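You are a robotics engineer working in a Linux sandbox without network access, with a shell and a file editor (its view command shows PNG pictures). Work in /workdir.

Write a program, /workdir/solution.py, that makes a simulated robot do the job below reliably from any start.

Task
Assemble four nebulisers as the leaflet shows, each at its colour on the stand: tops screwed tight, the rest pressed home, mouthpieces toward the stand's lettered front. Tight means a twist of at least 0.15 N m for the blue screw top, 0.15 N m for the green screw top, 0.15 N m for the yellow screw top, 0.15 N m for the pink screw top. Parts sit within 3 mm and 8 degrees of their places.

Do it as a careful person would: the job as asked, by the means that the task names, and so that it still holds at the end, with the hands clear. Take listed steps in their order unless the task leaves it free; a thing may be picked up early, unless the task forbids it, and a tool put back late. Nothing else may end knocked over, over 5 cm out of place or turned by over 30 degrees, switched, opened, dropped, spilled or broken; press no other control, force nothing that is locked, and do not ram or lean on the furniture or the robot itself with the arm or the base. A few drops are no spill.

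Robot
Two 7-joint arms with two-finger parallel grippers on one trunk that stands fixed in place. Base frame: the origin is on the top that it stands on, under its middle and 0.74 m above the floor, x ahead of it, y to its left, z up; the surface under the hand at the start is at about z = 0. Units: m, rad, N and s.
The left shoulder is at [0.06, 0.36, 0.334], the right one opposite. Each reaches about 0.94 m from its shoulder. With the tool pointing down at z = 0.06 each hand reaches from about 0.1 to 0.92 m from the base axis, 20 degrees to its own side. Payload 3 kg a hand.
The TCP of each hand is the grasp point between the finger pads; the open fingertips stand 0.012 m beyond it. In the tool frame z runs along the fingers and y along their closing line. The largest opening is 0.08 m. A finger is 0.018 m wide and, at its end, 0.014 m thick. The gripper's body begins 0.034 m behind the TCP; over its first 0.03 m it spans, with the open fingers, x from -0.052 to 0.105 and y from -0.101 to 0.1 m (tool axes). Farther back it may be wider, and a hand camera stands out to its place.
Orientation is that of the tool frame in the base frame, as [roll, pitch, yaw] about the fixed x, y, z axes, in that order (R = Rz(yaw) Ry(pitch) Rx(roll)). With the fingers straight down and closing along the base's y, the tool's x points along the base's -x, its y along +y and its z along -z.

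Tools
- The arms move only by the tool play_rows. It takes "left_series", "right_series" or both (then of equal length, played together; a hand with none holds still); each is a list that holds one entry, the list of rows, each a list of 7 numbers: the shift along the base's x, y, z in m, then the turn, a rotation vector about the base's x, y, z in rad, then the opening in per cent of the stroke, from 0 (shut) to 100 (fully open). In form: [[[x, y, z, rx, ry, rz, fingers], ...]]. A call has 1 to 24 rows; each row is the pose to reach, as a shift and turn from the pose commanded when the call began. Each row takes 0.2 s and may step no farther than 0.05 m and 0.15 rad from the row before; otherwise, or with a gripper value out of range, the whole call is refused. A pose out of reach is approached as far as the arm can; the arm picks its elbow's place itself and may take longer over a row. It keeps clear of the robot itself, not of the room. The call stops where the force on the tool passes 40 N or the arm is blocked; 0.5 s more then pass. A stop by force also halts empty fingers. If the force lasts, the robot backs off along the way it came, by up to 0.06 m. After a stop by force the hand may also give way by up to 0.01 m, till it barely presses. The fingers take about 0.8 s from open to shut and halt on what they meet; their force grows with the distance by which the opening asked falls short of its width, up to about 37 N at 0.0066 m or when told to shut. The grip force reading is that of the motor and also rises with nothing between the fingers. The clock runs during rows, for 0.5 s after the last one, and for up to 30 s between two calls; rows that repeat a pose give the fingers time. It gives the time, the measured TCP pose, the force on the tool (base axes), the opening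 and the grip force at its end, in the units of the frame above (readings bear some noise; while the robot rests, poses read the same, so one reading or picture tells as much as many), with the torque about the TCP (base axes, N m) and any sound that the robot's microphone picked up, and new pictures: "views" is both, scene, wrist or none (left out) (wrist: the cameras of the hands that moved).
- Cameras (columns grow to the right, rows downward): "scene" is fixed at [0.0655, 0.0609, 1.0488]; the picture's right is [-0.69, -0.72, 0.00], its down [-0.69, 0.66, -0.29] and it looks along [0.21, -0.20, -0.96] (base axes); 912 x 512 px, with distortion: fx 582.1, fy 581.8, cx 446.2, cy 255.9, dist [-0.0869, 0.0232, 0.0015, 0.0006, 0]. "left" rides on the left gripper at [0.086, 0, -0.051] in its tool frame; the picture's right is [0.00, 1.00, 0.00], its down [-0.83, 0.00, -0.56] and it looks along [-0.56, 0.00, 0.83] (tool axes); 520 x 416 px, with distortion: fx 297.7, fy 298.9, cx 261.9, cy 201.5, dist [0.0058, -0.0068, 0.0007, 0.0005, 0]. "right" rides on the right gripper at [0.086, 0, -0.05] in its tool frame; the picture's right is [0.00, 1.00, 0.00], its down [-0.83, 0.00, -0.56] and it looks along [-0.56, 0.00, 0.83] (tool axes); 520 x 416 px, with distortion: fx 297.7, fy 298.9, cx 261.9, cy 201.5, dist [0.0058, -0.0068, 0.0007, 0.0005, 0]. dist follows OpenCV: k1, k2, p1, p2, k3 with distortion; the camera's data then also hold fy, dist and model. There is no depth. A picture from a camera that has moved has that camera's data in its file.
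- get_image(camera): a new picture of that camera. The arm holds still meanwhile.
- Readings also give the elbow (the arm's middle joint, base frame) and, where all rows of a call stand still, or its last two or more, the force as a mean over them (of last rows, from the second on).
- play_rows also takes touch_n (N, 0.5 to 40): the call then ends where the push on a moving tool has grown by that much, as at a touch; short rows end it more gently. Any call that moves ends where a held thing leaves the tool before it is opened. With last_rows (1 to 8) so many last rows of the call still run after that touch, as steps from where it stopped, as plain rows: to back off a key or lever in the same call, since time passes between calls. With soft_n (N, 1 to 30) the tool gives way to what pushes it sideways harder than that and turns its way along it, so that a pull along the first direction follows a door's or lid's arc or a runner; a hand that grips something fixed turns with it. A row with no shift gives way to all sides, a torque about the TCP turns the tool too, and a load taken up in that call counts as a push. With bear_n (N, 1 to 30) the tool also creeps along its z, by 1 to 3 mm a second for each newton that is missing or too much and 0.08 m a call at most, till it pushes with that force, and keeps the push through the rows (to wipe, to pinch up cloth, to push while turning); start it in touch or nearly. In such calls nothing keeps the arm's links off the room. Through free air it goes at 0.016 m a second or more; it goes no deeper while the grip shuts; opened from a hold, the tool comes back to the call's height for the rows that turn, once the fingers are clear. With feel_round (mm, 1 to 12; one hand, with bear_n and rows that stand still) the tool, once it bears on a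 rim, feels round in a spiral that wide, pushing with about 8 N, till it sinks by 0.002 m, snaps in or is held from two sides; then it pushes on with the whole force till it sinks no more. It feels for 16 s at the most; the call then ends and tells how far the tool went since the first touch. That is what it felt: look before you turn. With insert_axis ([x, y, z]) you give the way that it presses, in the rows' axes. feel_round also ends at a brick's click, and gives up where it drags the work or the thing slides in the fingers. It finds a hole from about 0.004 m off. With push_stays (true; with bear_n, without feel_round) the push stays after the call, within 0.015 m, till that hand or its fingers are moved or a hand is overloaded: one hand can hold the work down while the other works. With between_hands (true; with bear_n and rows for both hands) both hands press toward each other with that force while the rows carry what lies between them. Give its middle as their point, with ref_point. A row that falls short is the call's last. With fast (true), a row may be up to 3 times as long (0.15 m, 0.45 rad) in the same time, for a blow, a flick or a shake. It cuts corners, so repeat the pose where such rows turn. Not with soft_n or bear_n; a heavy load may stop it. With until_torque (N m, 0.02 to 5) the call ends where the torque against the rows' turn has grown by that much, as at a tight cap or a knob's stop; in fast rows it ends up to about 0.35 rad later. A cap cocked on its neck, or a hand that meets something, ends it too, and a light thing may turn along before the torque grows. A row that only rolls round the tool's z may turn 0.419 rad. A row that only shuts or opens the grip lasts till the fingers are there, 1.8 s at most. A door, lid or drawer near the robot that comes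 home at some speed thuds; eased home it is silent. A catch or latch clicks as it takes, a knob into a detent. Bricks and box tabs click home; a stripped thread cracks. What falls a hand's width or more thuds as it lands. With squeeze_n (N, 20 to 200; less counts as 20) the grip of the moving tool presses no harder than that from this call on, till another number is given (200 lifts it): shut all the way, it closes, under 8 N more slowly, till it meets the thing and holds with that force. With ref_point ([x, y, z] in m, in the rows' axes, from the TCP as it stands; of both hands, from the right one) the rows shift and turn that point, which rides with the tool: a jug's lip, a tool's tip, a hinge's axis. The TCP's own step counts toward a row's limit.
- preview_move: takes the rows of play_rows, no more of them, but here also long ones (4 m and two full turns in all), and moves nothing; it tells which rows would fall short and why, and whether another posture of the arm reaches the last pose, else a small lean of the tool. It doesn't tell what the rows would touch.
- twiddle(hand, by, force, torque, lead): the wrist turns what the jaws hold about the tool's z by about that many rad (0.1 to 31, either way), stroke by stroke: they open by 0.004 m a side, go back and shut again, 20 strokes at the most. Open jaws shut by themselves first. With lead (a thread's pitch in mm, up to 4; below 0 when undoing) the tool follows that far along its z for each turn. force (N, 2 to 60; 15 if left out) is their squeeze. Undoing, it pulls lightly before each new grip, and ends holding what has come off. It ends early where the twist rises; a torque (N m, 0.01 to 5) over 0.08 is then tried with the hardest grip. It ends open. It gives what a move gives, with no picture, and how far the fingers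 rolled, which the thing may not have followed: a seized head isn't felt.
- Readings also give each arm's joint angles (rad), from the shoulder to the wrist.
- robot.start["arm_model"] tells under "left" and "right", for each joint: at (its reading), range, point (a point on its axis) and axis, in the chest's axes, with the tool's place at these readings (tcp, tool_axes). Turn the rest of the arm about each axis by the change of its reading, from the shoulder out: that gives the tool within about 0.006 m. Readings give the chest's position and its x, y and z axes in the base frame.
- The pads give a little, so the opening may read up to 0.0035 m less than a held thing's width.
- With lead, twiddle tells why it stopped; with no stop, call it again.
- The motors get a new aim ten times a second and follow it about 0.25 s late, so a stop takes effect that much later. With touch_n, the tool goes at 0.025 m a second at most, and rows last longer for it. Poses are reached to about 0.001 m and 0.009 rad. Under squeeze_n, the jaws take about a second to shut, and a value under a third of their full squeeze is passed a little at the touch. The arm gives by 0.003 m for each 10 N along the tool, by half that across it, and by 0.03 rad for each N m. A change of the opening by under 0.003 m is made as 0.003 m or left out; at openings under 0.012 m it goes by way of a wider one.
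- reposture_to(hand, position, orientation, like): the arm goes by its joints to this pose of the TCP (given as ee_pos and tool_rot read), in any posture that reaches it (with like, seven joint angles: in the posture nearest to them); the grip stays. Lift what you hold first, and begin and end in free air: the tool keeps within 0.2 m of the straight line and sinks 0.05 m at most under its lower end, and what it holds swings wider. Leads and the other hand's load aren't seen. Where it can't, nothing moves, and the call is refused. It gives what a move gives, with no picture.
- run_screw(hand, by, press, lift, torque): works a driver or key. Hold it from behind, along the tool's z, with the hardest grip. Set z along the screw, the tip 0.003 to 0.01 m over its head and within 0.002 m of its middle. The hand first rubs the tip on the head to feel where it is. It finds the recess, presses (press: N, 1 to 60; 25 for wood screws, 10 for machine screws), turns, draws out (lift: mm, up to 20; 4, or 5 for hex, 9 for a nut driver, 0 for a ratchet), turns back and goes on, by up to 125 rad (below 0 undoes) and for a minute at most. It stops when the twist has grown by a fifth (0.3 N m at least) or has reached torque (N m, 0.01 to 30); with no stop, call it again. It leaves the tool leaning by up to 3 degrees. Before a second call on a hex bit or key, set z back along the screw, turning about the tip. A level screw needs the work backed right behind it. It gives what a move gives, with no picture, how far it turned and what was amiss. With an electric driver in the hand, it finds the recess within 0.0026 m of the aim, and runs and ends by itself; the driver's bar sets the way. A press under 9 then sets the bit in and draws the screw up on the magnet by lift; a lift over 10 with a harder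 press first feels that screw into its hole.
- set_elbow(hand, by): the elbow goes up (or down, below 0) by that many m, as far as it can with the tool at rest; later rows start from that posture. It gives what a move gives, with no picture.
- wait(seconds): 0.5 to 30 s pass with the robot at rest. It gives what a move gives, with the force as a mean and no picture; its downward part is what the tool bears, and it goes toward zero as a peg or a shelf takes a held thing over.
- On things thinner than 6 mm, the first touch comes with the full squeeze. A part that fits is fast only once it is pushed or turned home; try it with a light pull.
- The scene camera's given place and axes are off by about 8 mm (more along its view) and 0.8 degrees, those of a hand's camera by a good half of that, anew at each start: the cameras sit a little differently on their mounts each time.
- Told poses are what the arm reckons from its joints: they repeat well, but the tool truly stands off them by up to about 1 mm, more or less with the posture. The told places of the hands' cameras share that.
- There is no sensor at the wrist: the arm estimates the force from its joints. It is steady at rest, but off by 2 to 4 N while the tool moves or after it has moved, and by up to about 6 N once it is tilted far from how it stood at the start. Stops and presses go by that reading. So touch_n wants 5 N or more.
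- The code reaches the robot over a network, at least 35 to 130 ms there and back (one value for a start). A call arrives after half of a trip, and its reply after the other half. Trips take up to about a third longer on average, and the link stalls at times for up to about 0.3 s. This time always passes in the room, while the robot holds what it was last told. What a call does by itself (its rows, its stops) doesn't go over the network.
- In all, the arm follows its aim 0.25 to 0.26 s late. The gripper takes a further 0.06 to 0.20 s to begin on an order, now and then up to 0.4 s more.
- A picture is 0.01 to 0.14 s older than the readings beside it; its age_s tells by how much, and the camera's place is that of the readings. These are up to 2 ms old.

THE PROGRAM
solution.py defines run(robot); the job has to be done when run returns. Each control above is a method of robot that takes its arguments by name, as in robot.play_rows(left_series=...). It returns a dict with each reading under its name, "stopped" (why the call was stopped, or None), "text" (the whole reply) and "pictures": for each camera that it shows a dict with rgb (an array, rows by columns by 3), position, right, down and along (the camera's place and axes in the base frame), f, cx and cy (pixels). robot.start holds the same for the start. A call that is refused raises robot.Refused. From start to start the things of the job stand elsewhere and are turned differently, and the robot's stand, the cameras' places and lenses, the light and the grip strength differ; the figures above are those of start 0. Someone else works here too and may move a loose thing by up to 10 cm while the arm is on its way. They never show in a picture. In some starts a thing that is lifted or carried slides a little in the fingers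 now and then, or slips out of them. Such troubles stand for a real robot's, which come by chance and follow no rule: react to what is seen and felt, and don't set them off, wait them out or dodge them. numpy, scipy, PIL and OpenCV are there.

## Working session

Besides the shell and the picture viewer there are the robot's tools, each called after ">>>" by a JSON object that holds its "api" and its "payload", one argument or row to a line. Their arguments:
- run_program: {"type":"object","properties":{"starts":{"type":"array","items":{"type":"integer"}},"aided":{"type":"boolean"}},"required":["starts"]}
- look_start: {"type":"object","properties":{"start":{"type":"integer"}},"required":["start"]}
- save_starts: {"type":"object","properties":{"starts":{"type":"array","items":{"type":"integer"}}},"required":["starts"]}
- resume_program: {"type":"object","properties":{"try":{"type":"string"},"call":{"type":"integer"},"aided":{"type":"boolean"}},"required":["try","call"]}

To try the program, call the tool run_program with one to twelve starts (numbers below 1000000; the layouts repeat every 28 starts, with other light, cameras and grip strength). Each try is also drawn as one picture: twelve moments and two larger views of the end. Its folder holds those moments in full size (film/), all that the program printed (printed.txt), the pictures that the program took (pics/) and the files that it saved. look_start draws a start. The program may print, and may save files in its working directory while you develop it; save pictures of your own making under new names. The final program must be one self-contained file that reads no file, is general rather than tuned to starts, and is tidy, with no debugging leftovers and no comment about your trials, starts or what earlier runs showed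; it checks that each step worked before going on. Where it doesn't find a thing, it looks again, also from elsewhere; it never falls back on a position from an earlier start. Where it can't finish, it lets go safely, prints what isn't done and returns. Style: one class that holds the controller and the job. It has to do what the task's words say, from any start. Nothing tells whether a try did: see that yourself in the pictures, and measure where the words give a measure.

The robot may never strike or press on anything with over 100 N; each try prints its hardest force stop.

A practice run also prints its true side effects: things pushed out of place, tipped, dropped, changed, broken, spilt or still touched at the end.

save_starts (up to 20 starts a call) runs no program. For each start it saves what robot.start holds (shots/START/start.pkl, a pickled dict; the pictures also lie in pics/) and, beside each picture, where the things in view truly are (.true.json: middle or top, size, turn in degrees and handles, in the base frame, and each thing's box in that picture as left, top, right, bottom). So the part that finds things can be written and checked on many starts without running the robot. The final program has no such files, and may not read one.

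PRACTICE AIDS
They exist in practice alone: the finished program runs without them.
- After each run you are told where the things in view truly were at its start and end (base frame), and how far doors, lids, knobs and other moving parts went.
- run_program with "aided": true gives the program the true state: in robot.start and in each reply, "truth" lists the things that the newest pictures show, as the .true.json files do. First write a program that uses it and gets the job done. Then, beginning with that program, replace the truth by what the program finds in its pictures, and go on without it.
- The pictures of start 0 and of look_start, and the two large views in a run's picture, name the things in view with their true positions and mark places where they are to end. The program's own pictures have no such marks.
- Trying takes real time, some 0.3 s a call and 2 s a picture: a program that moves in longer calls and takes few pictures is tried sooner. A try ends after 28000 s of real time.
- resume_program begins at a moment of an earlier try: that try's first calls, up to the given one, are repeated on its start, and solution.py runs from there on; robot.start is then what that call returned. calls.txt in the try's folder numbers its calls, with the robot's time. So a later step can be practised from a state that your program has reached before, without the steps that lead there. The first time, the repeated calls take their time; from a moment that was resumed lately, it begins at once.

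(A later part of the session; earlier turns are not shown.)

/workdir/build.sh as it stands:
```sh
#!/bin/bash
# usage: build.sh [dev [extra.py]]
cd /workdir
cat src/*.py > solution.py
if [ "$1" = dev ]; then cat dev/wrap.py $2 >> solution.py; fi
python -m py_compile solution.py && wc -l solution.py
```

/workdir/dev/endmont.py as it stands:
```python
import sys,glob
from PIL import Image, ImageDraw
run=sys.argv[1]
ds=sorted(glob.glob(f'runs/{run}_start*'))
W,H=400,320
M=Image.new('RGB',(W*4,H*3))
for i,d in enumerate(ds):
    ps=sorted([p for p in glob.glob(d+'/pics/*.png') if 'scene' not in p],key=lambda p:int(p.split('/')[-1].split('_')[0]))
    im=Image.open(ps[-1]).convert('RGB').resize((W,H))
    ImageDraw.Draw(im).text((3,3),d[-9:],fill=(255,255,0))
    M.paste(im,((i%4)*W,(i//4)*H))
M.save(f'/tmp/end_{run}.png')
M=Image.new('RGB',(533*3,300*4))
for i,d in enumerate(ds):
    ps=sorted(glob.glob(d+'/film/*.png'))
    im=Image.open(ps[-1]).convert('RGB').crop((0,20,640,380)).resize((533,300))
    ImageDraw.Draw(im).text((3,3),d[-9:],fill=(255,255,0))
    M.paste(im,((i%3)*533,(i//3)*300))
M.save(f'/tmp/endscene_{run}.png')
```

```bash
cd /workdir && ./build.sh && md5sum solution.py && wc -l solution.py && python3 -c "import ast;ast.parse(open('solution.py').read())" && grep -n "trace\|open(" solution.py | head; diff dev/solution_final_041.py solution.py
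```

```text
1725 solution.py
493c5bafa6b25b7658e153a9ed6de495  solution.py
1725 solution.py
1165:                   if own == hand and length(at - p) < 0.1 and np.trace(axes.T @ R) > 2.8)
288a289
> 
332a334,342
>     def touchiness(self, hand, q):
>         """For each posture, by how much errors in the joints' torques are magnified in the force that is read."""
>         f = self.frames(hand, q)
>         root = SHOULDER[hand] + 0 * f.p
>         joints = ((root, UP + 0 * f.p), (root, f.shoulder[..., 1]), (root, f.upper[..., 2]), (f.elbow, f.upper[..., 1]),
>                   (f.wrist, f.fore[..., 2]), (f.wrist, f.fore[..., 1]), (f.p, f.R[..., 2]))
>         jacobian = np.stack([np.hstack([np.cross(axis, f.p - at), axis]) for at, axis in joints], 1)
>         return np.linalg.norm(np.linalg.pinv(jacobian)[:, :3], axis=(1, 2))
> 
406c416,417
<                 + 3 * np.maximum(0, 1 - q[:, 3] / 2.0) + 3 * (0.66 - self.frames(hand, q).elbow[:, 2]))
---
>                 + 3 * np.maximum(0, 1 - q[:, 3] / 2.0) + 3 * (0.66 - self.frames(hand, q).elbow[:, 2])
>                 + 3 * np.log(np.maximum(1, self.touchiness(hand, q) / 7.5)) ** 2)
1576c1587,1589
<                     ways.append((cost + change + self.dislike(hand, p, tool(yaw)), q, hand, yaw))
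---
>                     # An arm that is folded up close to its shoulder doesn't keep the tool on the screw's axis.
>                     folded = np.clip(20 * (0.39 - length((p - SHOULDER[hand])[:2])), 0, 1.2)
>                     ways.append((cost + folded + change / 4 + self.dislike(hand, p, tool(yaw)), q, hand, yaw))
```

>>> {"api": "run_program", "payload": {
  "starts": [5600,5601,5602,5603,5604,5605,5606,5607,5608,5609,5610,5611]
}}

```text
start 5600: the program ran to its end; ended at 1723 s after 975 calls; force stops 1, the hardest at 40 N; side effects: none; picture: runs/046_start5600/film.png
truly, at the start (base frame, m): nebuliser stand middle [0.236, -0.189, 0.017], turned 159.0 degrees; jet cone middle [0.28, -0.495, 0.023], turned -90.0 degrees; jet cone middle [0.268, 0.23, 0.023], turned -93.0 degrees; jet cone middle [0.355, -0.555, 0.023], turned -90.0 degrees; jet cone middle [0.335, 0.106, 0.023], turned -93.0 degrees; blue nebuliser cup middle [0.339, 0.166, 0.025], turned -93.0 degrees; blue screw top middle [0.414, 0.161, 0.024], turned -93.0 degrees; blue valve chamber middle [0.43, -0.375, 0.024], turned -90.0 degrees; blue mouthpiece middle [0.253, 0.111, 0.03], turned -93.0 degrees; green nebuliser cup middle [0.355, -0.435, 0.025], turned -90.0 degrees; green screw top middle [0.43, -0.495, 0.024], turned -90.0 degrees; green valve chamber middle [0.332, 0.046, 0.024], turned -93.0 degrees; green mouthpiece middle [0.273, -0.375, 0.03], turned -90.0 degrees; yellow nebuliser cup middle [0.41, 0.101, 0.025], turned -93.0 degrees; yellow screw top middle [0.264, 0.17, 0.024], turned -93.0 degrees; yellow valve chamber middle [0.355, -0.375, 0.024], turned -90.0 degrees
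truly, at the end (base frame, m): nebuliser stand middle [0.234, -0.19, 0.017], turned 159.0 degrees; blue nebuliser cup middle [0.34, -0.232, 0.043], turned -156.0 degrees; blue screw top middle [0.34, -0.232, 0.072], turned -157.0 degrees; blue valve chamber middle [0.34, -0.232, 0.097], turned -96.0 degrees; blue mouthpiece middle [0.343, -0.225, 0.13], turned 160.0 degrees; green nebuliser cup middle [0.269, -0.205, 0.043], turned -63.0 degrees; green screw top middle [0.269, -0.205, 0.072], turned -157.0 degrees; green valve chamber middle [0.269, -0.205, 0.097], turned 65.0 degrees; green mouthpiece middle [0.272, -0.198, 0.13], turned 159.0 degrees; yellow nebuliser cup middle [0.198, -0.178, 0.043], turned 81.0 degrees; yellow screw top middle [0.198, -0.178, 0.072], turned -96.0 degrees; yellow valve chamber middle [0.198, -0.178, 0.097], turned 9.0 degrees; yellow infant mask middle [0.198, -0.178, 0.127], turned -36.0 degrees; pink nebuliser cup middle [0.127, -0.151, 0.043], turned -151.0 degrees; pink screw top middle [0.127, -0.151, 0.072], turned 24.0 degrees; pink valve chamber middle [0.127, -0.151, 0.097], turned 143.0 degrees
pink top: the fingers met something on the way down

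start 5601: the program ran to its end; ended at 1618 s after 915 calls; force stops 1, the hardest at 47 N; side effects: none; picture: runs/046_start5601/film.png
truly, at the start (base frame, m): nebuliser stand middle [0.277, 0.06, 0.017], turned -88.0 degrees; jet cone middle [0.193, -0.297, 0.019], turned -142.0 degrees; jet cone middle [0.28, 0.455, 0.023], turned -90.0 degrees; jet cone middle [0.355, -0.355, 0.023], turned -90.0 degrees; jet cone middle [0.355, 0.335, 0.023], turned -90.0 degrees; blue nebuliser cup middle [0.355, 0.395, 0.025], turned -90.0 degrees; blue screw top middle [0.43, 0.395, 0.024], turned -90.0 degrees; blue valve chamber middle [0.43, -0.175, 0.024], turned -90.0 degrees; blue mouthpiece middle [0.273, 0.335, 0.03], turned -90.0 degrees; green nebuliser cup middle [0.355, -0.235, 0.025], turned -90.0 degrees; green screw top middle [0.43, -0.295, 0.024], turned -90.0 degrees; green valve chamber middle [0.355, 0.275, 0.024], turned -90.0 degrees; green mouthpiece middle [0.268, -0.174, 0.017], turned 43.0 degrees; yellow nebuliser cup middle [0.43, 0.335, 0.025], turned -90.0 degrees; yellow screw top middle [0.28, 0.395, 0.024], turned -90.0 degrees; yellow valve chamber middle [0.355, -0.175, 0.024], turned -90.0 degrees
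truly, at the end (base frame, m): nebuliser stand middle [0.276, 0.06, 0.017], turned -88.0 degrees; blue screw top middle [0.273, 0.174, 0.072], turned -133.0 degrees; blue valve chamber middle [0.273, 0.174, 0.097], turned -117.0 degrees; blue mouthpiece middle [0.266, 0.174, 0.13], turned -88.0 degrees; green screw top middle [0.277, 0.098, 0.072], turned 165.0 degrees; green valve chamber middle [0.277, 0.098, 0.097], turned -178.0 degrees; green mouthpiece middle [0.269, 0.098, 0.13], turned -87.0 degrees; yellow nebuliser cup middle [0.28, 0.022, 0.043], turned 149.0 degrees; yellow screw top middle [0.28, 0.022, 0.072], turned 138.0 degrees; yellow valve chamber middle [0.28, 0.022, 0.097], turned -73.0 degrees; yellow infant mask middle [0.28, 0.022, 0.127], turned -146.0 degrees; pink nebuliser cup middle [0.283, -0.054, 0.043], turned 123.0 degrees; pink screw top middle [0.283, -0.054, 0.072], turned 105.0 degrees; pink valve chamber middle [0.283, -0.054, 0.097], turned -102.0 degrees; pink infant mask middle [0.283, -0.054, 0.127], turned -163.0 degrees; teal pyjama top middle [0.14, -0.564, 0.031], its own corners (two of the hem, then the upper outer ends) [[0.07, -0.567, 0.002], [0.131, -0.566, 0.002], [0.17, -0.661, 0.001], [0.083, -0.484, 0.005]], the middle of its top edge [0.224, -0.563, 0.003], 19% lying open

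start 5602: the program ran to its end; ended at 1437 s after 832 calls; force stops 0; side effects: none; picture: runs/046_start5602/film.png
truly, at the start (base frame, m): nebuliser stand middle [0.227, 0.099, 0.017], turned 7.0 degrees; jet cone middle [0.28, -0.295, 0.023], turned -90.0 degrees; jet cone middle [0.274, 0.421, 0.023], turned -98.0 degrees; jet cone middle [0.355, -0.355, 0.023], turned -90.0 degrees; jet cone middle [0.332, 0.292, 0.023], turned -98.0 degrees; blue nebuliser cup middle [0.34, 0.351, 0.025], turned -98.0 degrees; blue screw top middle [0.414, 0.341, 0.024], turned -98.0 degrees; blue valve chamber middle [0.43, -0.175, 0.024], turned -90.0 degrees; blue mouthpiece middle [0.25, 0.303, 0.03], turned -98.0 degrees; green nebuliser cup middle [0.355, -0.235, 0.025], turned -90.0 degrees; green screw top middle [0.43, -0.295, 0.024], turned -90.0 degrees; green valve chamber middle [0.324, 0.233, 0.024], turned -98.0 degrees; green mouthpiece middle [0.273, -0.175, 0.03], turned -90.0 degrees; yellow nebuliser cup middle [0.406, 0.282, 0.025], turned -98.0 degrees; yellow screw top middle [0.266, 0.362, 0.024], turned -98.0 degrees; yellow valve chamber middle [0.355, -0.175, 0.024], turned -90.0 degrees
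truly, at the end (base frame, m): nebuliser stand middle [0.227, 0.1, 0.017], turned 7.0 degrees; blue screw top middle [0.113, 0.087, 0.072], turned 93.0 degrees; blue valve chamber middle [0.113, 0.087, 0.097], turned -53.0 degrees; blue mouthpiece middle [0.115, 0.08, 0.13], turned 8.0 degrees; green screw top middle [0.189, 0.097, 0.072], turned -121.0 degrees; green valve chamber middle [0.189, 0.097, 0.097], turned -91.0 degrees; green mouthpiece middle [0.19, 0.089, 0.13], turned 7.0 degrees; yellow nebuliser cup middle [0.264, 0.107, 0.043], turned -88.0 degrees; yellow screw top middle [0.264, 0.107, 0.072], turned -56.0 degrees; yellow valve chamber middle [0.264, 0.107, 0.097], turned -84.0 degrees; yellow infant mask middle [0.264, 0.107, 0.127], turned -97.0 degrees; pink screw top middle [0.339, 0.116, 0.072], turned -112.0 degrees; pink valve chamber middle [0.339, 0.116, 0.097], turned -101.0 degrees; pink infant mask middle [0.339, 0.116, 0.127], turned -94.0 degrees; teal pyjama top middle [0.14, -0.564, 0.031], its own corners (two of the hem, then the upper outer ends) [[0.07, -0.567, 0.002], [0.131, -0.566, 0.002], [0.17, -0.661, 0.001], [0.083, -0.484, 0.005]], the middle of its top edge [0.224, -0.563, 0.003], 19% lying open; washed parts tray middle [0.336, 0.322, 0.007], turned -98.0 degrees

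start 5603: the program ran to its end; ended at 1487 s after 890 calls; force stops 0; side effects: none; picture: runs/046_start5603/film.png
truly, at the start (base frame, m): nebuliser stand middle [0.283, -0.102, 0.017], turned 3.0 degrees; jet cone middle [0.26, 0.334, 0.023], turned -88.0 degrees; jet cone middle [0.355, -0.455, 0.023], turned -90.0 degrees; jet cone middle [0.338, 0.216, 0.023], turned -88.0 degrees; blue nebuliser cup middle [0.337, 0.276, 0.025], turned -88.0 degrees; blue screw top middle [0.412, 0.278, 0.024], turned -88.0 degrees; blue valve chamber middle [0.43, -0.275, 0.024], turned -90.0 degrees; blue mouthpiece middle [0.256, 0.214, 0.03], turned -88.0 degrees; green nebuliser cup middle [0.355, -0.335, 0.025], turned -90.0 degrees; green screw top middle [0.43, -0.395, 0.024], turned -90.0 degrees; green valve chamber middle [0.34, 0.156, 0.024], turned -88.0 degrees; green mouthpiece middle [0.273, -0.275, 0.03], turned -90.0 degrees; yellow nebuliser cup middle [0.413, 0.218, 0.025], turned -88.0 degrees; yellow screw top middle [0.262, 0.274, 0.024], turned -88.0 degrees; yellow valve chamber middle [0.355, -0.275, 0.024], turned -90.0 degrees; yellow infant mask middle [0.43, -0.455, 0.027], turned -90.0 degrees
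truly, at the end (base frame, m): nebuliser stand middle [0.283, -0.102, 0.017], turned 3.0 degrees; blue screw top middle [0.169, -0.105, 0.072], turned 17.0 degrees; blue valve chamber middle [0.169, -0.105, 0.097], turned -102.0 degrees; blue mouthpiece middle [0.169, -0.113, 0.13], turned 2.0 degrees; green screw top middle [0.245, -0.102, 0.072], turned -54.0 degrees; green valve chamber middle [0.245, -0.102, 0.097], turned -86.0 degrees; green mouthpiece middle [0.245, -0.11, 0.13], turned 2.0 degrees; yellow nebuliser cup middle [0.321, -0.099, 0.043], turned -114.0 degrees; yellow screw top middle [0.321, -0.099, 0.072], turned -126.0 degrees; yellow valve chamber middle [0.321, -0.099, 0.097], turned -57.0 degrees; yellow infant mask middle [0.321, -0.099, 0.127], turned -87.0 degrees; pink screw top middle [0.397, -0.095, 0.072], turned -83.0 degrees; pink valve chamber middle [0.397, -0.095, 0.097], turned -86.0 degrees; pink infant mask middle [0.397, -0.095, 0.127], turned -86.0 degrees; teal pyjama top middle [0.141, -0.664, 0.031], its own corners (two of the hem, then the upper outer ends) [[0.07, -0.667, 0.002], [0.131, -0.666, 0.002], [0.17, -0.761, 0.001], [0.083, -0.584, 0.005]], the middle of its top edge [0.224, -0.663, 0.003], 19% lying open; rinsed parts tray middle [0.355, -0.365, 0.007], turned -90.0 degrees

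start 5604: the program ran to its end; ended at 1569 s after 868 calls; force stops 0; side effects: none; picture: runs/046_start5604/film.png
truly, at the start (base frame, m): nebuliser stand middle [0.264, 0.05, 0.017], turned 28.0 degrees; jet cone middle [0.287, -0.319, 0.023], turned -102.0 degrees; jet cone middle [0.252, 0.421, 0.023], turned -90.0 degrees; jet cone middle [0.355, -0.355, 0.023], turned -90.0 degrees; jet cone middle [0.328, 0.301, 0.023], turned -90.0 degrees; blue nebuliser cup middle [0.327, 0.361, 0.025], turned -90.0 degrees; blue screw top middle [0.402, 0.361, 0.024], turned -90.0 degrees; blue valve chamber middle [0.43, -0.175, 0.024], turned -90.0 degrees; blue mouthpiece middle [0.245, 0.301, 0.03], turned -90.0 degrees; green nebuliser cup middle [0.355, -0.235, 0.025], turned -90.0 degrees; green screw top middle [0.43, -0.295, 0.024], turned -90.0 degrees; green valve chamber middle [0.328, 0.241, 0.024], turned -90.0 degrees; green mouthpiece middle [0.273, -0.175, 0.03], turned -90.0 degrees; yellow nebuliser cup middle [0.403, 0.301, 0.025], turned -90.0 degrees; yellow screw top middle [0.252, 0.361, 0.024], turned -90.0 degrees; yellow valve chamber middle [0.355, -0.175, 0.024], turned -90.0 degrees
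truly, at the end (base frame, m): nebuliser stand middle [0.264, 0.05, 0.017], turned 28.0 degrees; blue screw top middle [0.162, -0.003, 0.072], turned 9.0 degrees; blue valve chamber middle [0.162, -0.003, 0.097], turned -18.0 degrees; blue mouthpiece middle [0.166, -0.009, 0.13], turned 29.0 degrees; green nebuliser cup middle [0.229, 0.033, 0.043], turned 1.0 degrees; green screw top middle [0.229, 0.033, 0.072], turned 18.0 degrees; green valve chamber middle [0.229, 0.033, 0.097], turned -46.0 degrees; green mouthpiece middle [0.233, 0.027, 0.13], turned 28.0 degrees; yellow nebuliser cup middle [0.296, 0.069, 0.043], turned 54.0 degrees; yellow screw top middle [0.296, 0.069, 0.072], turned -50.0 degrees; yellow valve chamber middle [0.296, 0.069, 0.097], turned -32.0 degrees; yellow infant mask middle [0.296, 0.069, 0.127], turned -17.0 degrees; pink screw top middle [0.363, 0.105, 0.072], turned 140.0 degrees; pink valve chamber middle [0.363, 0.105, 0.097], turned -62.0 degrees; pink infant mask middle [0.363, 0.105, 0.127], turned -61.0 degrees; teal pyjama top middle [0.14, -0.564, 0.031], its own corners (two of the hem, then the upper outer ends) [[0.07, -0.567, 0.002], [0.131, -0.566, 0.002], [0.17, -0.661, 0.001], [0.083, -0.484, 0.005]], the middle of its top edge [0.224, -0.563, 0.003], 19% lying open

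start 5605: the program ran to its end; ended at 1557 s after 866 calls; force stops 1, the hardest at 46 N; side effects: none; picture: runs/046_start5605/film.png
truly, at the start (base frame, m): nebuliser stand middle [0.275, -0.047, 0.017], turned -96.0 degrees; jet cone middle [0.224, -0.49, 0.019], turned -21.0 degrees; jet cone middle [0.26, 0.36, 0.023], turned -87.0 degrees; jet cone middle [0.355, -0.455, 0.023], turned -90.0 degrees; jet cone middle [0.341, 0.244, 0.023], turned -87.0 degrees; blue nebuliser cup middle [0.338, 0.303, 0.025], turned -87.0 degrees; blue screw top middle [0.413, 0.307, 0.024], turned -87.0 degrees; blue valve chamber middle [0.43, -0.275, 0.024], turned -90.0 degrees; blue mouthpiece middle [0.259, 0.239, 0.03], turned -87.0 degrees; green nebuliser cup middle [0.355, -0.335, 0.025], turned -90.0 degrees; green screw top middle [0.43, -0.395, 0.024], turned -90.0 degrees; green valve chamber middle [0.344, 0.184, 0.024], turned -87.0 degrees; green mouthpiece middle [0.273, -0.275, 0.03], turned -90.0 degrees; yellow nebuliser cup middle [0.416, 0.247, 0.025], turned -87.0 degrees; yellow screw top middle [0.263, 0.3, 0.024], turned -87.0 degrees; yellow valve chamber middle [0.355, -0.275, 0.024], turned -90.0 degrees
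truly, at the end (base frame, m): nebuliser stand middle [0.275, -0.047, 0.017], turned -95.0 degrees; blue nebuliser cup middle [0.288, 0.066, 0.043], turned -173.0 degrees; blue screw top middle [0.288, 0.066, 0.072], turned 143.0 degrees; blue valve chamber middle [0.288, 0.066, 0.097], turned -126.0 degrees; blue mouthpiece middle [0.28, 0.067, 0.13], turned -96.0 degrees; green nebuliser cup middle [0.28, -0.01, 0.043], turned -34.0 degrees; green screw top middle [0.28, -0.01, 0.072], turned 160.0 degrees; green valve chamber middle [0.28, -0.01, 0.097], turned 178.0 degrees; green mouthpiece middle [0.273, -0.009, 0.13], turned -95.0 degrees; yellow nebuliser cup middle [0.273, -0.085, 0.043], turned 142.0 degrees; yellow screw top middle [0.273, -0.085, 0.072], turned 8.0 degrees; yellow valve chamber middle [0.273, -0.085, 0.097], turned -111.0 degrees; yellow infant mask middle [0.273, -0.085, 0.127], turned -156.0 degrees; pink nebuliser cup middle [0.266, -0.161, 0.043], turned -121.0 degrees; pink screw top middle [0.266, -0.161, 0.072], turned 150.0 degrees; pink valve chamber middle [0.266, -0.161, 0.097], turned 163.0 degrees

start 5606: the program ran to its end; ended at 1572 s after 863 calls; force stops 1, the hardest at 52 N; side effects: none; picture: runs/046_start5606/film.png
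truly, at the start (base frame, m): nebuliser stand middle [0.275, -0.047, 0.017], turned 22.0 degrees; jet cone middle [0.191, -0.432, 0.019], turned 157.0 degrees; jet cone middle [0.256, 0.367, 0.023], turned -93.0 degrees; jet cone middle [0.355, -0.455, 0.023], turned -90.0 degrees; jet cone middle [0.326, 0.244, 0.023], turned -93.0 degrees; blue nebuliser cup middle [0.328, 0.303, 0.025], turned -93.0 degrees; blue screw top middle [0.403, 0.3, 0.024], turned -93.0 degrees; blue valve chamber middle [0.43, -0.275, 0.024], turned -90.0 degrees; blue mouthpiece middle [0.243, 0.247, 0.03], turned -93.0 degrees; green nebuliser cup middle [0.355, -0.335, 0.025], turned -90.0 degrees; green screw top middle [0.43, -0.395, 0.024], turned -90.0 degrees; green valve chamber middle [0.323, 0.184, 0.024], turned -93.0 degrees; green mouthpiece middle [0.273, -0.275, 0.03], turned -90.0 degrees; yellow nebuliser cup middle [0.4, 0.24, 0.025], turned -93.0 degrees; yellow screw top middle [0.253, 0.307, 0.024], turned -93.0 degrees; yellow valve chamber middle [0.355, -0.275, 0.024], turned -90.0 degrees
truly, at the end (base frame, m): nebuliser stand middle [0.275, -0.046, 0.017], turned 22.0 degrees; blue screw top middle [0.168, -0.087, 0.072], turned 20.0 degrees; blue valve chamber middle [0.168, -0.087, 0.097], turned -98.0 degrees; blue mouthpiece middle [0.171, -0.094, 0.13], turned 22.0 degrees; green screw top middle [0.239, -0.059, 0.072], turned -104.0 degrees; green valve chamber middle [0.239, -0.059, 0.097], turned -71.0 degrees; green mouthpiece middle [0.242, -0.066, 0.13], turned 22.0 degrees; yellow nebuliser cup middle [0.309, -0.03, 0.043], turned -127.0 degrees; yellow screw top middle [0.309, -0.03, 0.072], turned -69.0 degrees; yellow valve chamber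 middle [0.309, -0.03, 0.097], turned 22.0 degrees; yellow infant mask middle [0.309, -0.03, 0.127], turned -68.0 degrees; pink nebuliser cup middle [0.379, -0.001, 0.043], turned 76.0 degrees; pink screw top middle [0.379, -0.001, 0.072], turned 150.0 degrees; pink valve chamber middle [0.379, -0.001, 0.097], turned -70.0 degrees; pink infant mask middle [0.379, -0.001, 0.127], turned -70.0 degrees; teal pyjama top middle [0.14, -0.664, 0.031], its own corners (two of the hem, then the upper outer ends) [[0.07, -0.667, 0.002], [0.131, -0.666, 0.002], [0.17, -0.761, 0.001], [0.083, -0.584, 0.005]], the middle of its top edge [0.224, -0.663, 0.003], 19% lying open

start 5607: the program ran to its end; ended at 1671 s after 958 calls; force stops 0; side effects: none; picture: runs/046_start5607/film.png
truly, at the start (base frame, m): nebuliser stand middle [0.275, -0.05, 0.017], turned -90.0 degrees; jet cone middle [0.263, 0.37, 0.023], turned -88.0 degrees; jet cone middle [0.355, -0.455, 0.023], turned -90.0 degrees; jet cone middle [0.342, 0.252, 0.023], turned -88.0 degrees; blue nebuliser cup middle [0.34, 0.312, 0.025], turned -88.0 degrees; blue screw top middle [0.415, 0.315, 0.024], turned -88.0 degrees; blue valve chamber middle [0.43, -0.275, 0.024], turned -90.0 degrees; blue mouthpiece middle [0.259, 0.249, 0.03], turned -88.0 degrees; green nebuliser cup middle [0.355, -0.335, 0.025], turned -90.0 degrees; green screw top middle [0.43, -0.395, 0.024], turned -90.0 degrees; green valve chamber middle [0.344, 0.192, 0.024], turned -88.0 degrees; green mouthpiece middle [0.273, -0.275, 0.03], turned -90.0 degrees; yellow nebuliser cup middle [0.417, 0.255, 0.025], turned -88.0 degrees; yellow screw top middle [0.265, 0.31, 0.024], turned -88.0 degrees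; yellow valve chamber middle [0.355, -0.275, 0.024], turned -90.0 degrees; yellow infant mask middle [0.43, -0.455, 0.027], turned -90.0 degrees
truly, at the end (base frame, m): nebuliser stand middle [0.273, -0.05, 0.017], turned -90.0 degrees; blue screw top middle [0.276, 0.064, 0.072], turned 129.0 degrees; blue valve chamber middle [0.276, 0.064, 0.097], turned -135.0 degrees; blue mouthpiece middle [0.268, 0.064, 0.13], turned -91.0 degrees; green screw top middle [0.275, -0.012, 0.072], turned 152.0 degrees; green valve chamber middle [0.275, -0.012, 0.097], turned -178.0 degrees; green mouthpiece middle [0.268, -0.012, 0.13], turned -90.0 degrees; yellow screw top middle [0.275, -0.088, 0.072], turned -55.0 degrees; yellow valve chamber middle [0.275, -0.088, 0.097], turned -15.0 degrees; yellow infant mask middle [0.275, -0.088, 0.127], turned -165.0 degrees; pink screw top middle [0.274, -0.164, 0.072], turned 140.0 degrees; pink valve chamber middle [0.274, -0.164, 0.097], turned -163.0 degrees; pink infant mask middle [0.274, -0.164, 0.127], turned -178.0 degrees; teal pyjama top middle [0.141, -0.664, 0.031], its own corners (two of the hem, then the upper outer ends) [[0.07, -0.667, 0.002], [0.131, -0.666, 0.002], [0.17, -0.761, 0.001], [0.083, -0.584, 0.005]], the middle of its top edge [0.225, -0.663, 0.003], 19% lying open; rinsed parts tray middle [0.355, -0.365, 0.007], turned -90.0 degrees
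yellow cup: a part is not where it was

start 5608: the program ran to its end; ended at 1672 s after 899 calls; force stops 0; side effects: none; picture: runs/046_start5608/film.png
truly, at the start (base frame, m): nebuliser stand middle [0.272, 0.051, 0.017], turned -94.0 degrees; jet cone middle [0.249, -0.352, 0.023], turned -45.0 degrees; jet cone middle [0.28, 0.455, 0.023], turned -90.0 degrees; jet cone middle [0.355, -0.355, 0.023], turned -90.0 degrees; jet cone middle [0.355, 0.335, 0.023], turned -90.0 degrees; blue nebuliser cup middle [0.355, 0.395, 0.025], turned -90.0 degrees; blue screw top middle [0.43, 0.395, 0.024], turned -90.0 degrees; blue valve chamber middle [0.43, -0.175, 0.024], turned -90.0 degrees; blue mouthpiece middle [0.273, 0.335, 0.03], turned -90.0 degrees; green nebuliser cup middle [0.355, -0.235, 0.025], turned -90.0 degrees; green screw top middle [0.43, -0.295, 0.024], turned -90.0 degrees; green valve chamber middle [0.355, 0.275, 0.024], turned -90.0 degrees; green mouthpiece middle [0.296, -0.16, 0.017], turned 90.0 degrees; yellow nebuliser cup middle [0.43, 0.335, 0.025], turned -90.0 degrees; yellow screw top middle [0.28, 0.395, 0.024], turned -90.0 degrees; yellow valve chamber middle [0.355, -0.175, 0.024], turned -90.0 degrees
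truly, at the end (base frame, m): nebuliser stand middle [0.271, 0.053, 0.017], turned -94.0 degrees; blue nebuliser cup middle [0.282, 0.166, 0.043], turned 164.0 degrees; blue screw top middle [0.282, 0.166, 0.072], turned -90.0 degrees; blue valve chamber middle [0.282, 0.166, 0.097], turned -124.0 degrees; blue mouthpiece middle [0.274, 0.167, 0.13], turned -94.0 degrees; green nebuliser cup middle [0.276, 0.09, 0.043], turned 127.0 degrees; green screw top middle [0.276, 0.09, 0.072], turned 135.0 degrees; green valve chamber middle [0.276, 0.09, 0.097], turned -169.0 degrees; green mouthpiece middle [0.269, 0.091, 0.13], turned -94.0 degrees; yellow nebuliser cup middle [0.27, 0.015, 0.043], turned 132.0 degrees; yellow screw top middle [0.27, 0.015, 0.072], turned 177.0 degrees; yellow valve chamber middle [0.27, 0.015, 0.097], turned 176.0 degrees; yellow infant mask middle [0.27, 0.015, 0.127], turned -109.0 degrees; pink nebuliser cup middle [0.264, -0.061, 0.043], turned -59.0 degrees; pink screw top middle [0.264, -0.061, 0.072], turned 170.0 degrees; pink valve chamber middle [0.264, -0.061, 0.097], turned -124.0 degrees

start 5609: the program ran to its end; ended at 1586 s after 889 calls; force stops 0; side effects: none; picture: runs/046_start5609/film.png
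truly, at the start (base frame, m): nebuliser stand middle [0.284, 0.038, 0.017], turned 172.0 degrees; jet cone middle [0.249, -0.311, 0.023], turned -40.0 degrees; jet cone middle [0.25, 0.415, 0.023], turned -83.0 degrees; jet cone middle [0.355, -0.355, 0.023], turned -90.0 degrees; jet cone middle [0.339, 0.305, 0.023], turned -83.0 degrees; blue nebuliser cup middle [0.332, 0.365, 0.025], turned -83.0 degrees; blue screw top middle [0.407, 0.374, 0.024], turned -83.0 degrees; blue valve chamber middle [0.43, -0.175, 0.024], turned -90.0 degrees; blue mouthpiece middle [0.258, 0.295, 0.03], turned -83.0 degrees; green nebuliser cup middle [0.355, -0.235, 0.025], turned -90.0 degrees; green screw top middle [0.43, -0.295, 0.024], turned -90.0 degrees; green valve chamber middle [0.347, 0.246, 0.024], turned -83.0 degrees; green mouthpiece middle [0.273, -0.175, 0.03], turned -90.0 degrees; yellow nebuliser cup middle [0.414, 0.314, 0.025], turned -83.0 degrees; yellow screw top middle [0.258, 0.356, 0.024], turned -83.0 degrees; yellow valve chamber middle [0.355, -0.175, 0.024], turned -90.0 degrees
truly, at the end (base frame, m): nebuliser stand middle [0.284, 0.038, 0.017], turned 172.0 degrees; blue nebuliser cup middle [0.397, 0.021, 0.043], turned 140.0 degrees; blue screw top middle [0.397, 0.021, 0.072], turned 19.0 degrees; blue valve chamber middle [0.397, 0.021, 0.097], turned 82.0 degrees; blue mouthpiece middle [0.398, 0.028, 0.13], turned 171.0 degrees; green screw top middle [0.321, 0.031, 0.072], turned 52.0 degrees; green valve chamber middle [0.321, 0.031, 0.097], turned 148.0 degrees; green mouthpiece middle [0.322, 0.039, 0.13], turned 173.0 degrees; yellow screw top middle [0.246, 0.042, 0.072], turned -23.0 degrees; yellow valve chamber middle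 [0.246, 0.042, 0.097], turned 7.0 degrees; yellow infant mask middle [0.246, 0.042, 0.127], turned 98.0 degrees; pink nebuliser cup middle [0.171, 0.052, 0.043], turned -107.0 degrees; pink screw top middle [0.171, 0.052, 0.072], turned -108.0 degrees; pink valve chamber middle [0.171, 0.052, 0.097], turned -91.0 degrees; pink infant mask middle [0.171, 0.052, 0.127], turned 121.0 degrees; teal pyjama top middle [0.14, -0.564, 0.031], its own corners (two of the hem, then the upper outer ends) [[0.07, -0.567, 0.002], [0.131, -0.566, 0.002], [0.17, -0.661, 0.001], [0.083, -0.484, 0.005]], the middle of its top edge [0.224, -0.563, 0.003], 19% lying open
pink cup: a part is not where it was

start 5610: the program ran to its end; ended at 1519 s after 881 calls; force stops 0; side effects: none; picture: runs/046_start5610/film.png
truly, at the start (base frame, m): nebuliser stand middle [0.282, 0.053, 0.017], turned -89.0 degrees; jet cone middle [0.178, -0.317, 0.019], turned -8.0 degrees; jet cone middle [0.262, 0.449, 0.023], turned -88.0 degrees; jet cone middle [0.355, -0.355, 0.023], turned -90.0 degrees; jet cone middle [0.341, 0.331, 0.023], turned -88.0 degrees; blue nebuliser cup middle [0.339, 0.391, 0.025], turned -88.0 degrees; blue screw top middle [0.414, 0.393, 0.024], turned -88.0 degrees; blue valve chamber middle [0.43, -0.175, 0.024], turned -90.0 degrees; blue mouthpiece middle [0.259, 0.328, 0.03], turned -88.0 degrees; green nebuliser cup middle [0.355, -0.235, 0.025], turned -90.0 degrees; green screw top middle [0.43, -0.295, 0.024], turned -90.0 degrees; green valve chamber middle [0.343, 0.271, 0.024], turned -88.0 degrees; green mouthpiece middle [0.265, -0.157, 0.017], turned -75.0 degrees; yellow nebuliser cup middle [0.416, 0.333, 0.025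], turned -88.0 degrees; yellow screw top middle [0.264, 0.389, 0.024], turned -88.0 degrees; yellow valve chamber middle [0.355, -0.175, 0.024], turned -90.0 degrees
truly, at the end (base frame, m): nebuliser stand middle [0.28, 0.053, 0.017], turned -89.0 degrees; blue nebuliser cup middle [0.279, 0.167, 0.043], turned 143.0 degrees; blue screw top middle [0.279, 0.167, 0.072], turned -141.0 degrees; blue valve chamber middle [0.279, 0.167, 0.097], turned -119.0 degrees; blue mouthpiece middle [0.272, 0.166, 0.13], turned -89.0 degrees; green nebuliser cup middle [0.281, 0.091, 0.043], turned 167.0 degrees; green screw top middle [0.281, 0.091, 0.072], turned 168.0 degrees; green valve chamber middle [0.281, 0.091, 0.097], turned -117.0 degrees; green mouthpiece middle [0.274, 0.09, 0.13], turned -89.0 degrees; yellow nebuliser cup middle [0.283, 0.015, 0.043], turned 155.0 degrees; yellow screw top middle [0.283, 0.015, 0.072], turned 158.0 degrees; yellow valve chamber middle [0.283, 0.015, 0.097], turned -118.0 degrees; yellow infant mask middle [0.283, 0.015, 0.127], turned -104.0 degrees; pink nebuliser cup middle [0.284, -0.061, 0.043], turned 150.0 degrees; pink screw top middle [0.284, -0.061, 0.072], turned 125.0 degrees; pink valve chamber middle [0.284, -0.061, 0.097], turned -161.0 degrees

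start 5611: the program ran to its end; ended at 1477 s after 865 calls; force stops 0; side effects: none; picture: runs/046_start5611/film.png
truly, at the start (base frame, m): nebuliser stand middle [0.277, 0.05, 0.017], turned -163.0 degrees; jet cone middle [0.252, 0.385, 0.023], turned -86.0 degrees; jet cone middle [0.348, -0.407, 0.023], turned -90.0 degrees; jet cone middle [0.336, 0.271, 0.023], turned -86.0 degrees; blue nebuliser cup middle [0.331, 0.331, 0.025], turned -86.0 degrees; blue screw top middle [0.406, 0.336, 0.024], turned -86.0 degrees; blue valve chamber middle [0.421, -0.227, 0.024], turned -90.0 degrees; blue mouthpiece middle [0.253, 0.265, 0.03], turned -86.0 degrees; green nebuliser cup middle [0.347, -0.287, 0.025], turned -90.0 degrees; green screw top middle [0.422, -0.347, 0.024], turned -90.0 degrees; green valve chamber middle [0.34, 0.211, 0.024], turned -86.0 degrees; green mouthpiece middle [0.264, -0.228, 0.03], turned -90.0 degrees; yellow nebuliser cup middle [0.41, 0.277, 0.025], turned -86.0 degrees; yellow screw top middle [0.256, 0.326, 0.024], turned -86.0 degrees; yellow valve chamber middle [0.346, -0.227, 0.024], turned -90.0 degrees; yellow infant mask middle [0.423, -0.407, 0.027], turned -90.0 degrees
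truly, at the end (base frame, m): nebuliser stand middle [0.276, 0.051, 0.017], turned -164.0 degrees; blue screw top middle [0.387, 0.08, 0.072], turned 69.0 degrees; blue valve chamber middle [0.387, 0.08, 0.097], turned -134.0 degrees; blue mouthpiece middle [0.385, 0.088, 0.13], turned -164.0 degrees; green screw top middle [0.313, 0.059, 0.072], turned 70.0 degrees; green valve chamber middle [0.313, 0.059, 0.097], turned 140.0 degrees; green mouthpiece middle [0.311, 0.067, 0.13], turned -164.0 degrees; yellow screw top middle [0.24, 0.039, 0.072], turned -28.0 degrees; yellow valve chamber middle [0.24, 0.039, 0.097], turned -119.0 degrees; yellow infant mask middle [0.24, 0.039, 0.127], turned -118.0 degrees; pink screw top middle [0.167, 0.018, 0.072], turned -49.0 degrees; pink valve chamber middle [0.167, 0.018, 0.097], turned -144.0 degrees; pink infant mask middle [0.167, 0.018, 0.127], turned 111.0 degrees; teal pyjama top middle [0.14, -0.614, 0.031], its own corners (two of the hem, then the upper outer ends) [[0.07, -0.617, 0.002], [0.131, -0.616, 0.002], [0.17, -0.711, 0.001], [0.083, -0.534, 0.005]], the middle of its top edge [0.224, -0.613, 0.003], 19% lying open
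```

```bash
cd /workdir && python3 dev/endmont.py 046 && for d in runs/046_*; do echo "$d: $(cat $d/printed.txt | tr '\n' '|')"; done
```

```text
runs/046_start5600: pink top: the fingers met something on the way down|
runs/046_start5601: 
runs/046_start5602: 
runs/046_start5603: 
runs/046_start5604: 
runs/046_start5605: 
runs/046_start5606: 
runs/046_start5607: yellow cup: a part is not where it was|
runs/046_start5608: 
runs/046_start5609: pink cup: a part is not where it was|
runs/046_start5610: 
runs/046_start5611: 
```

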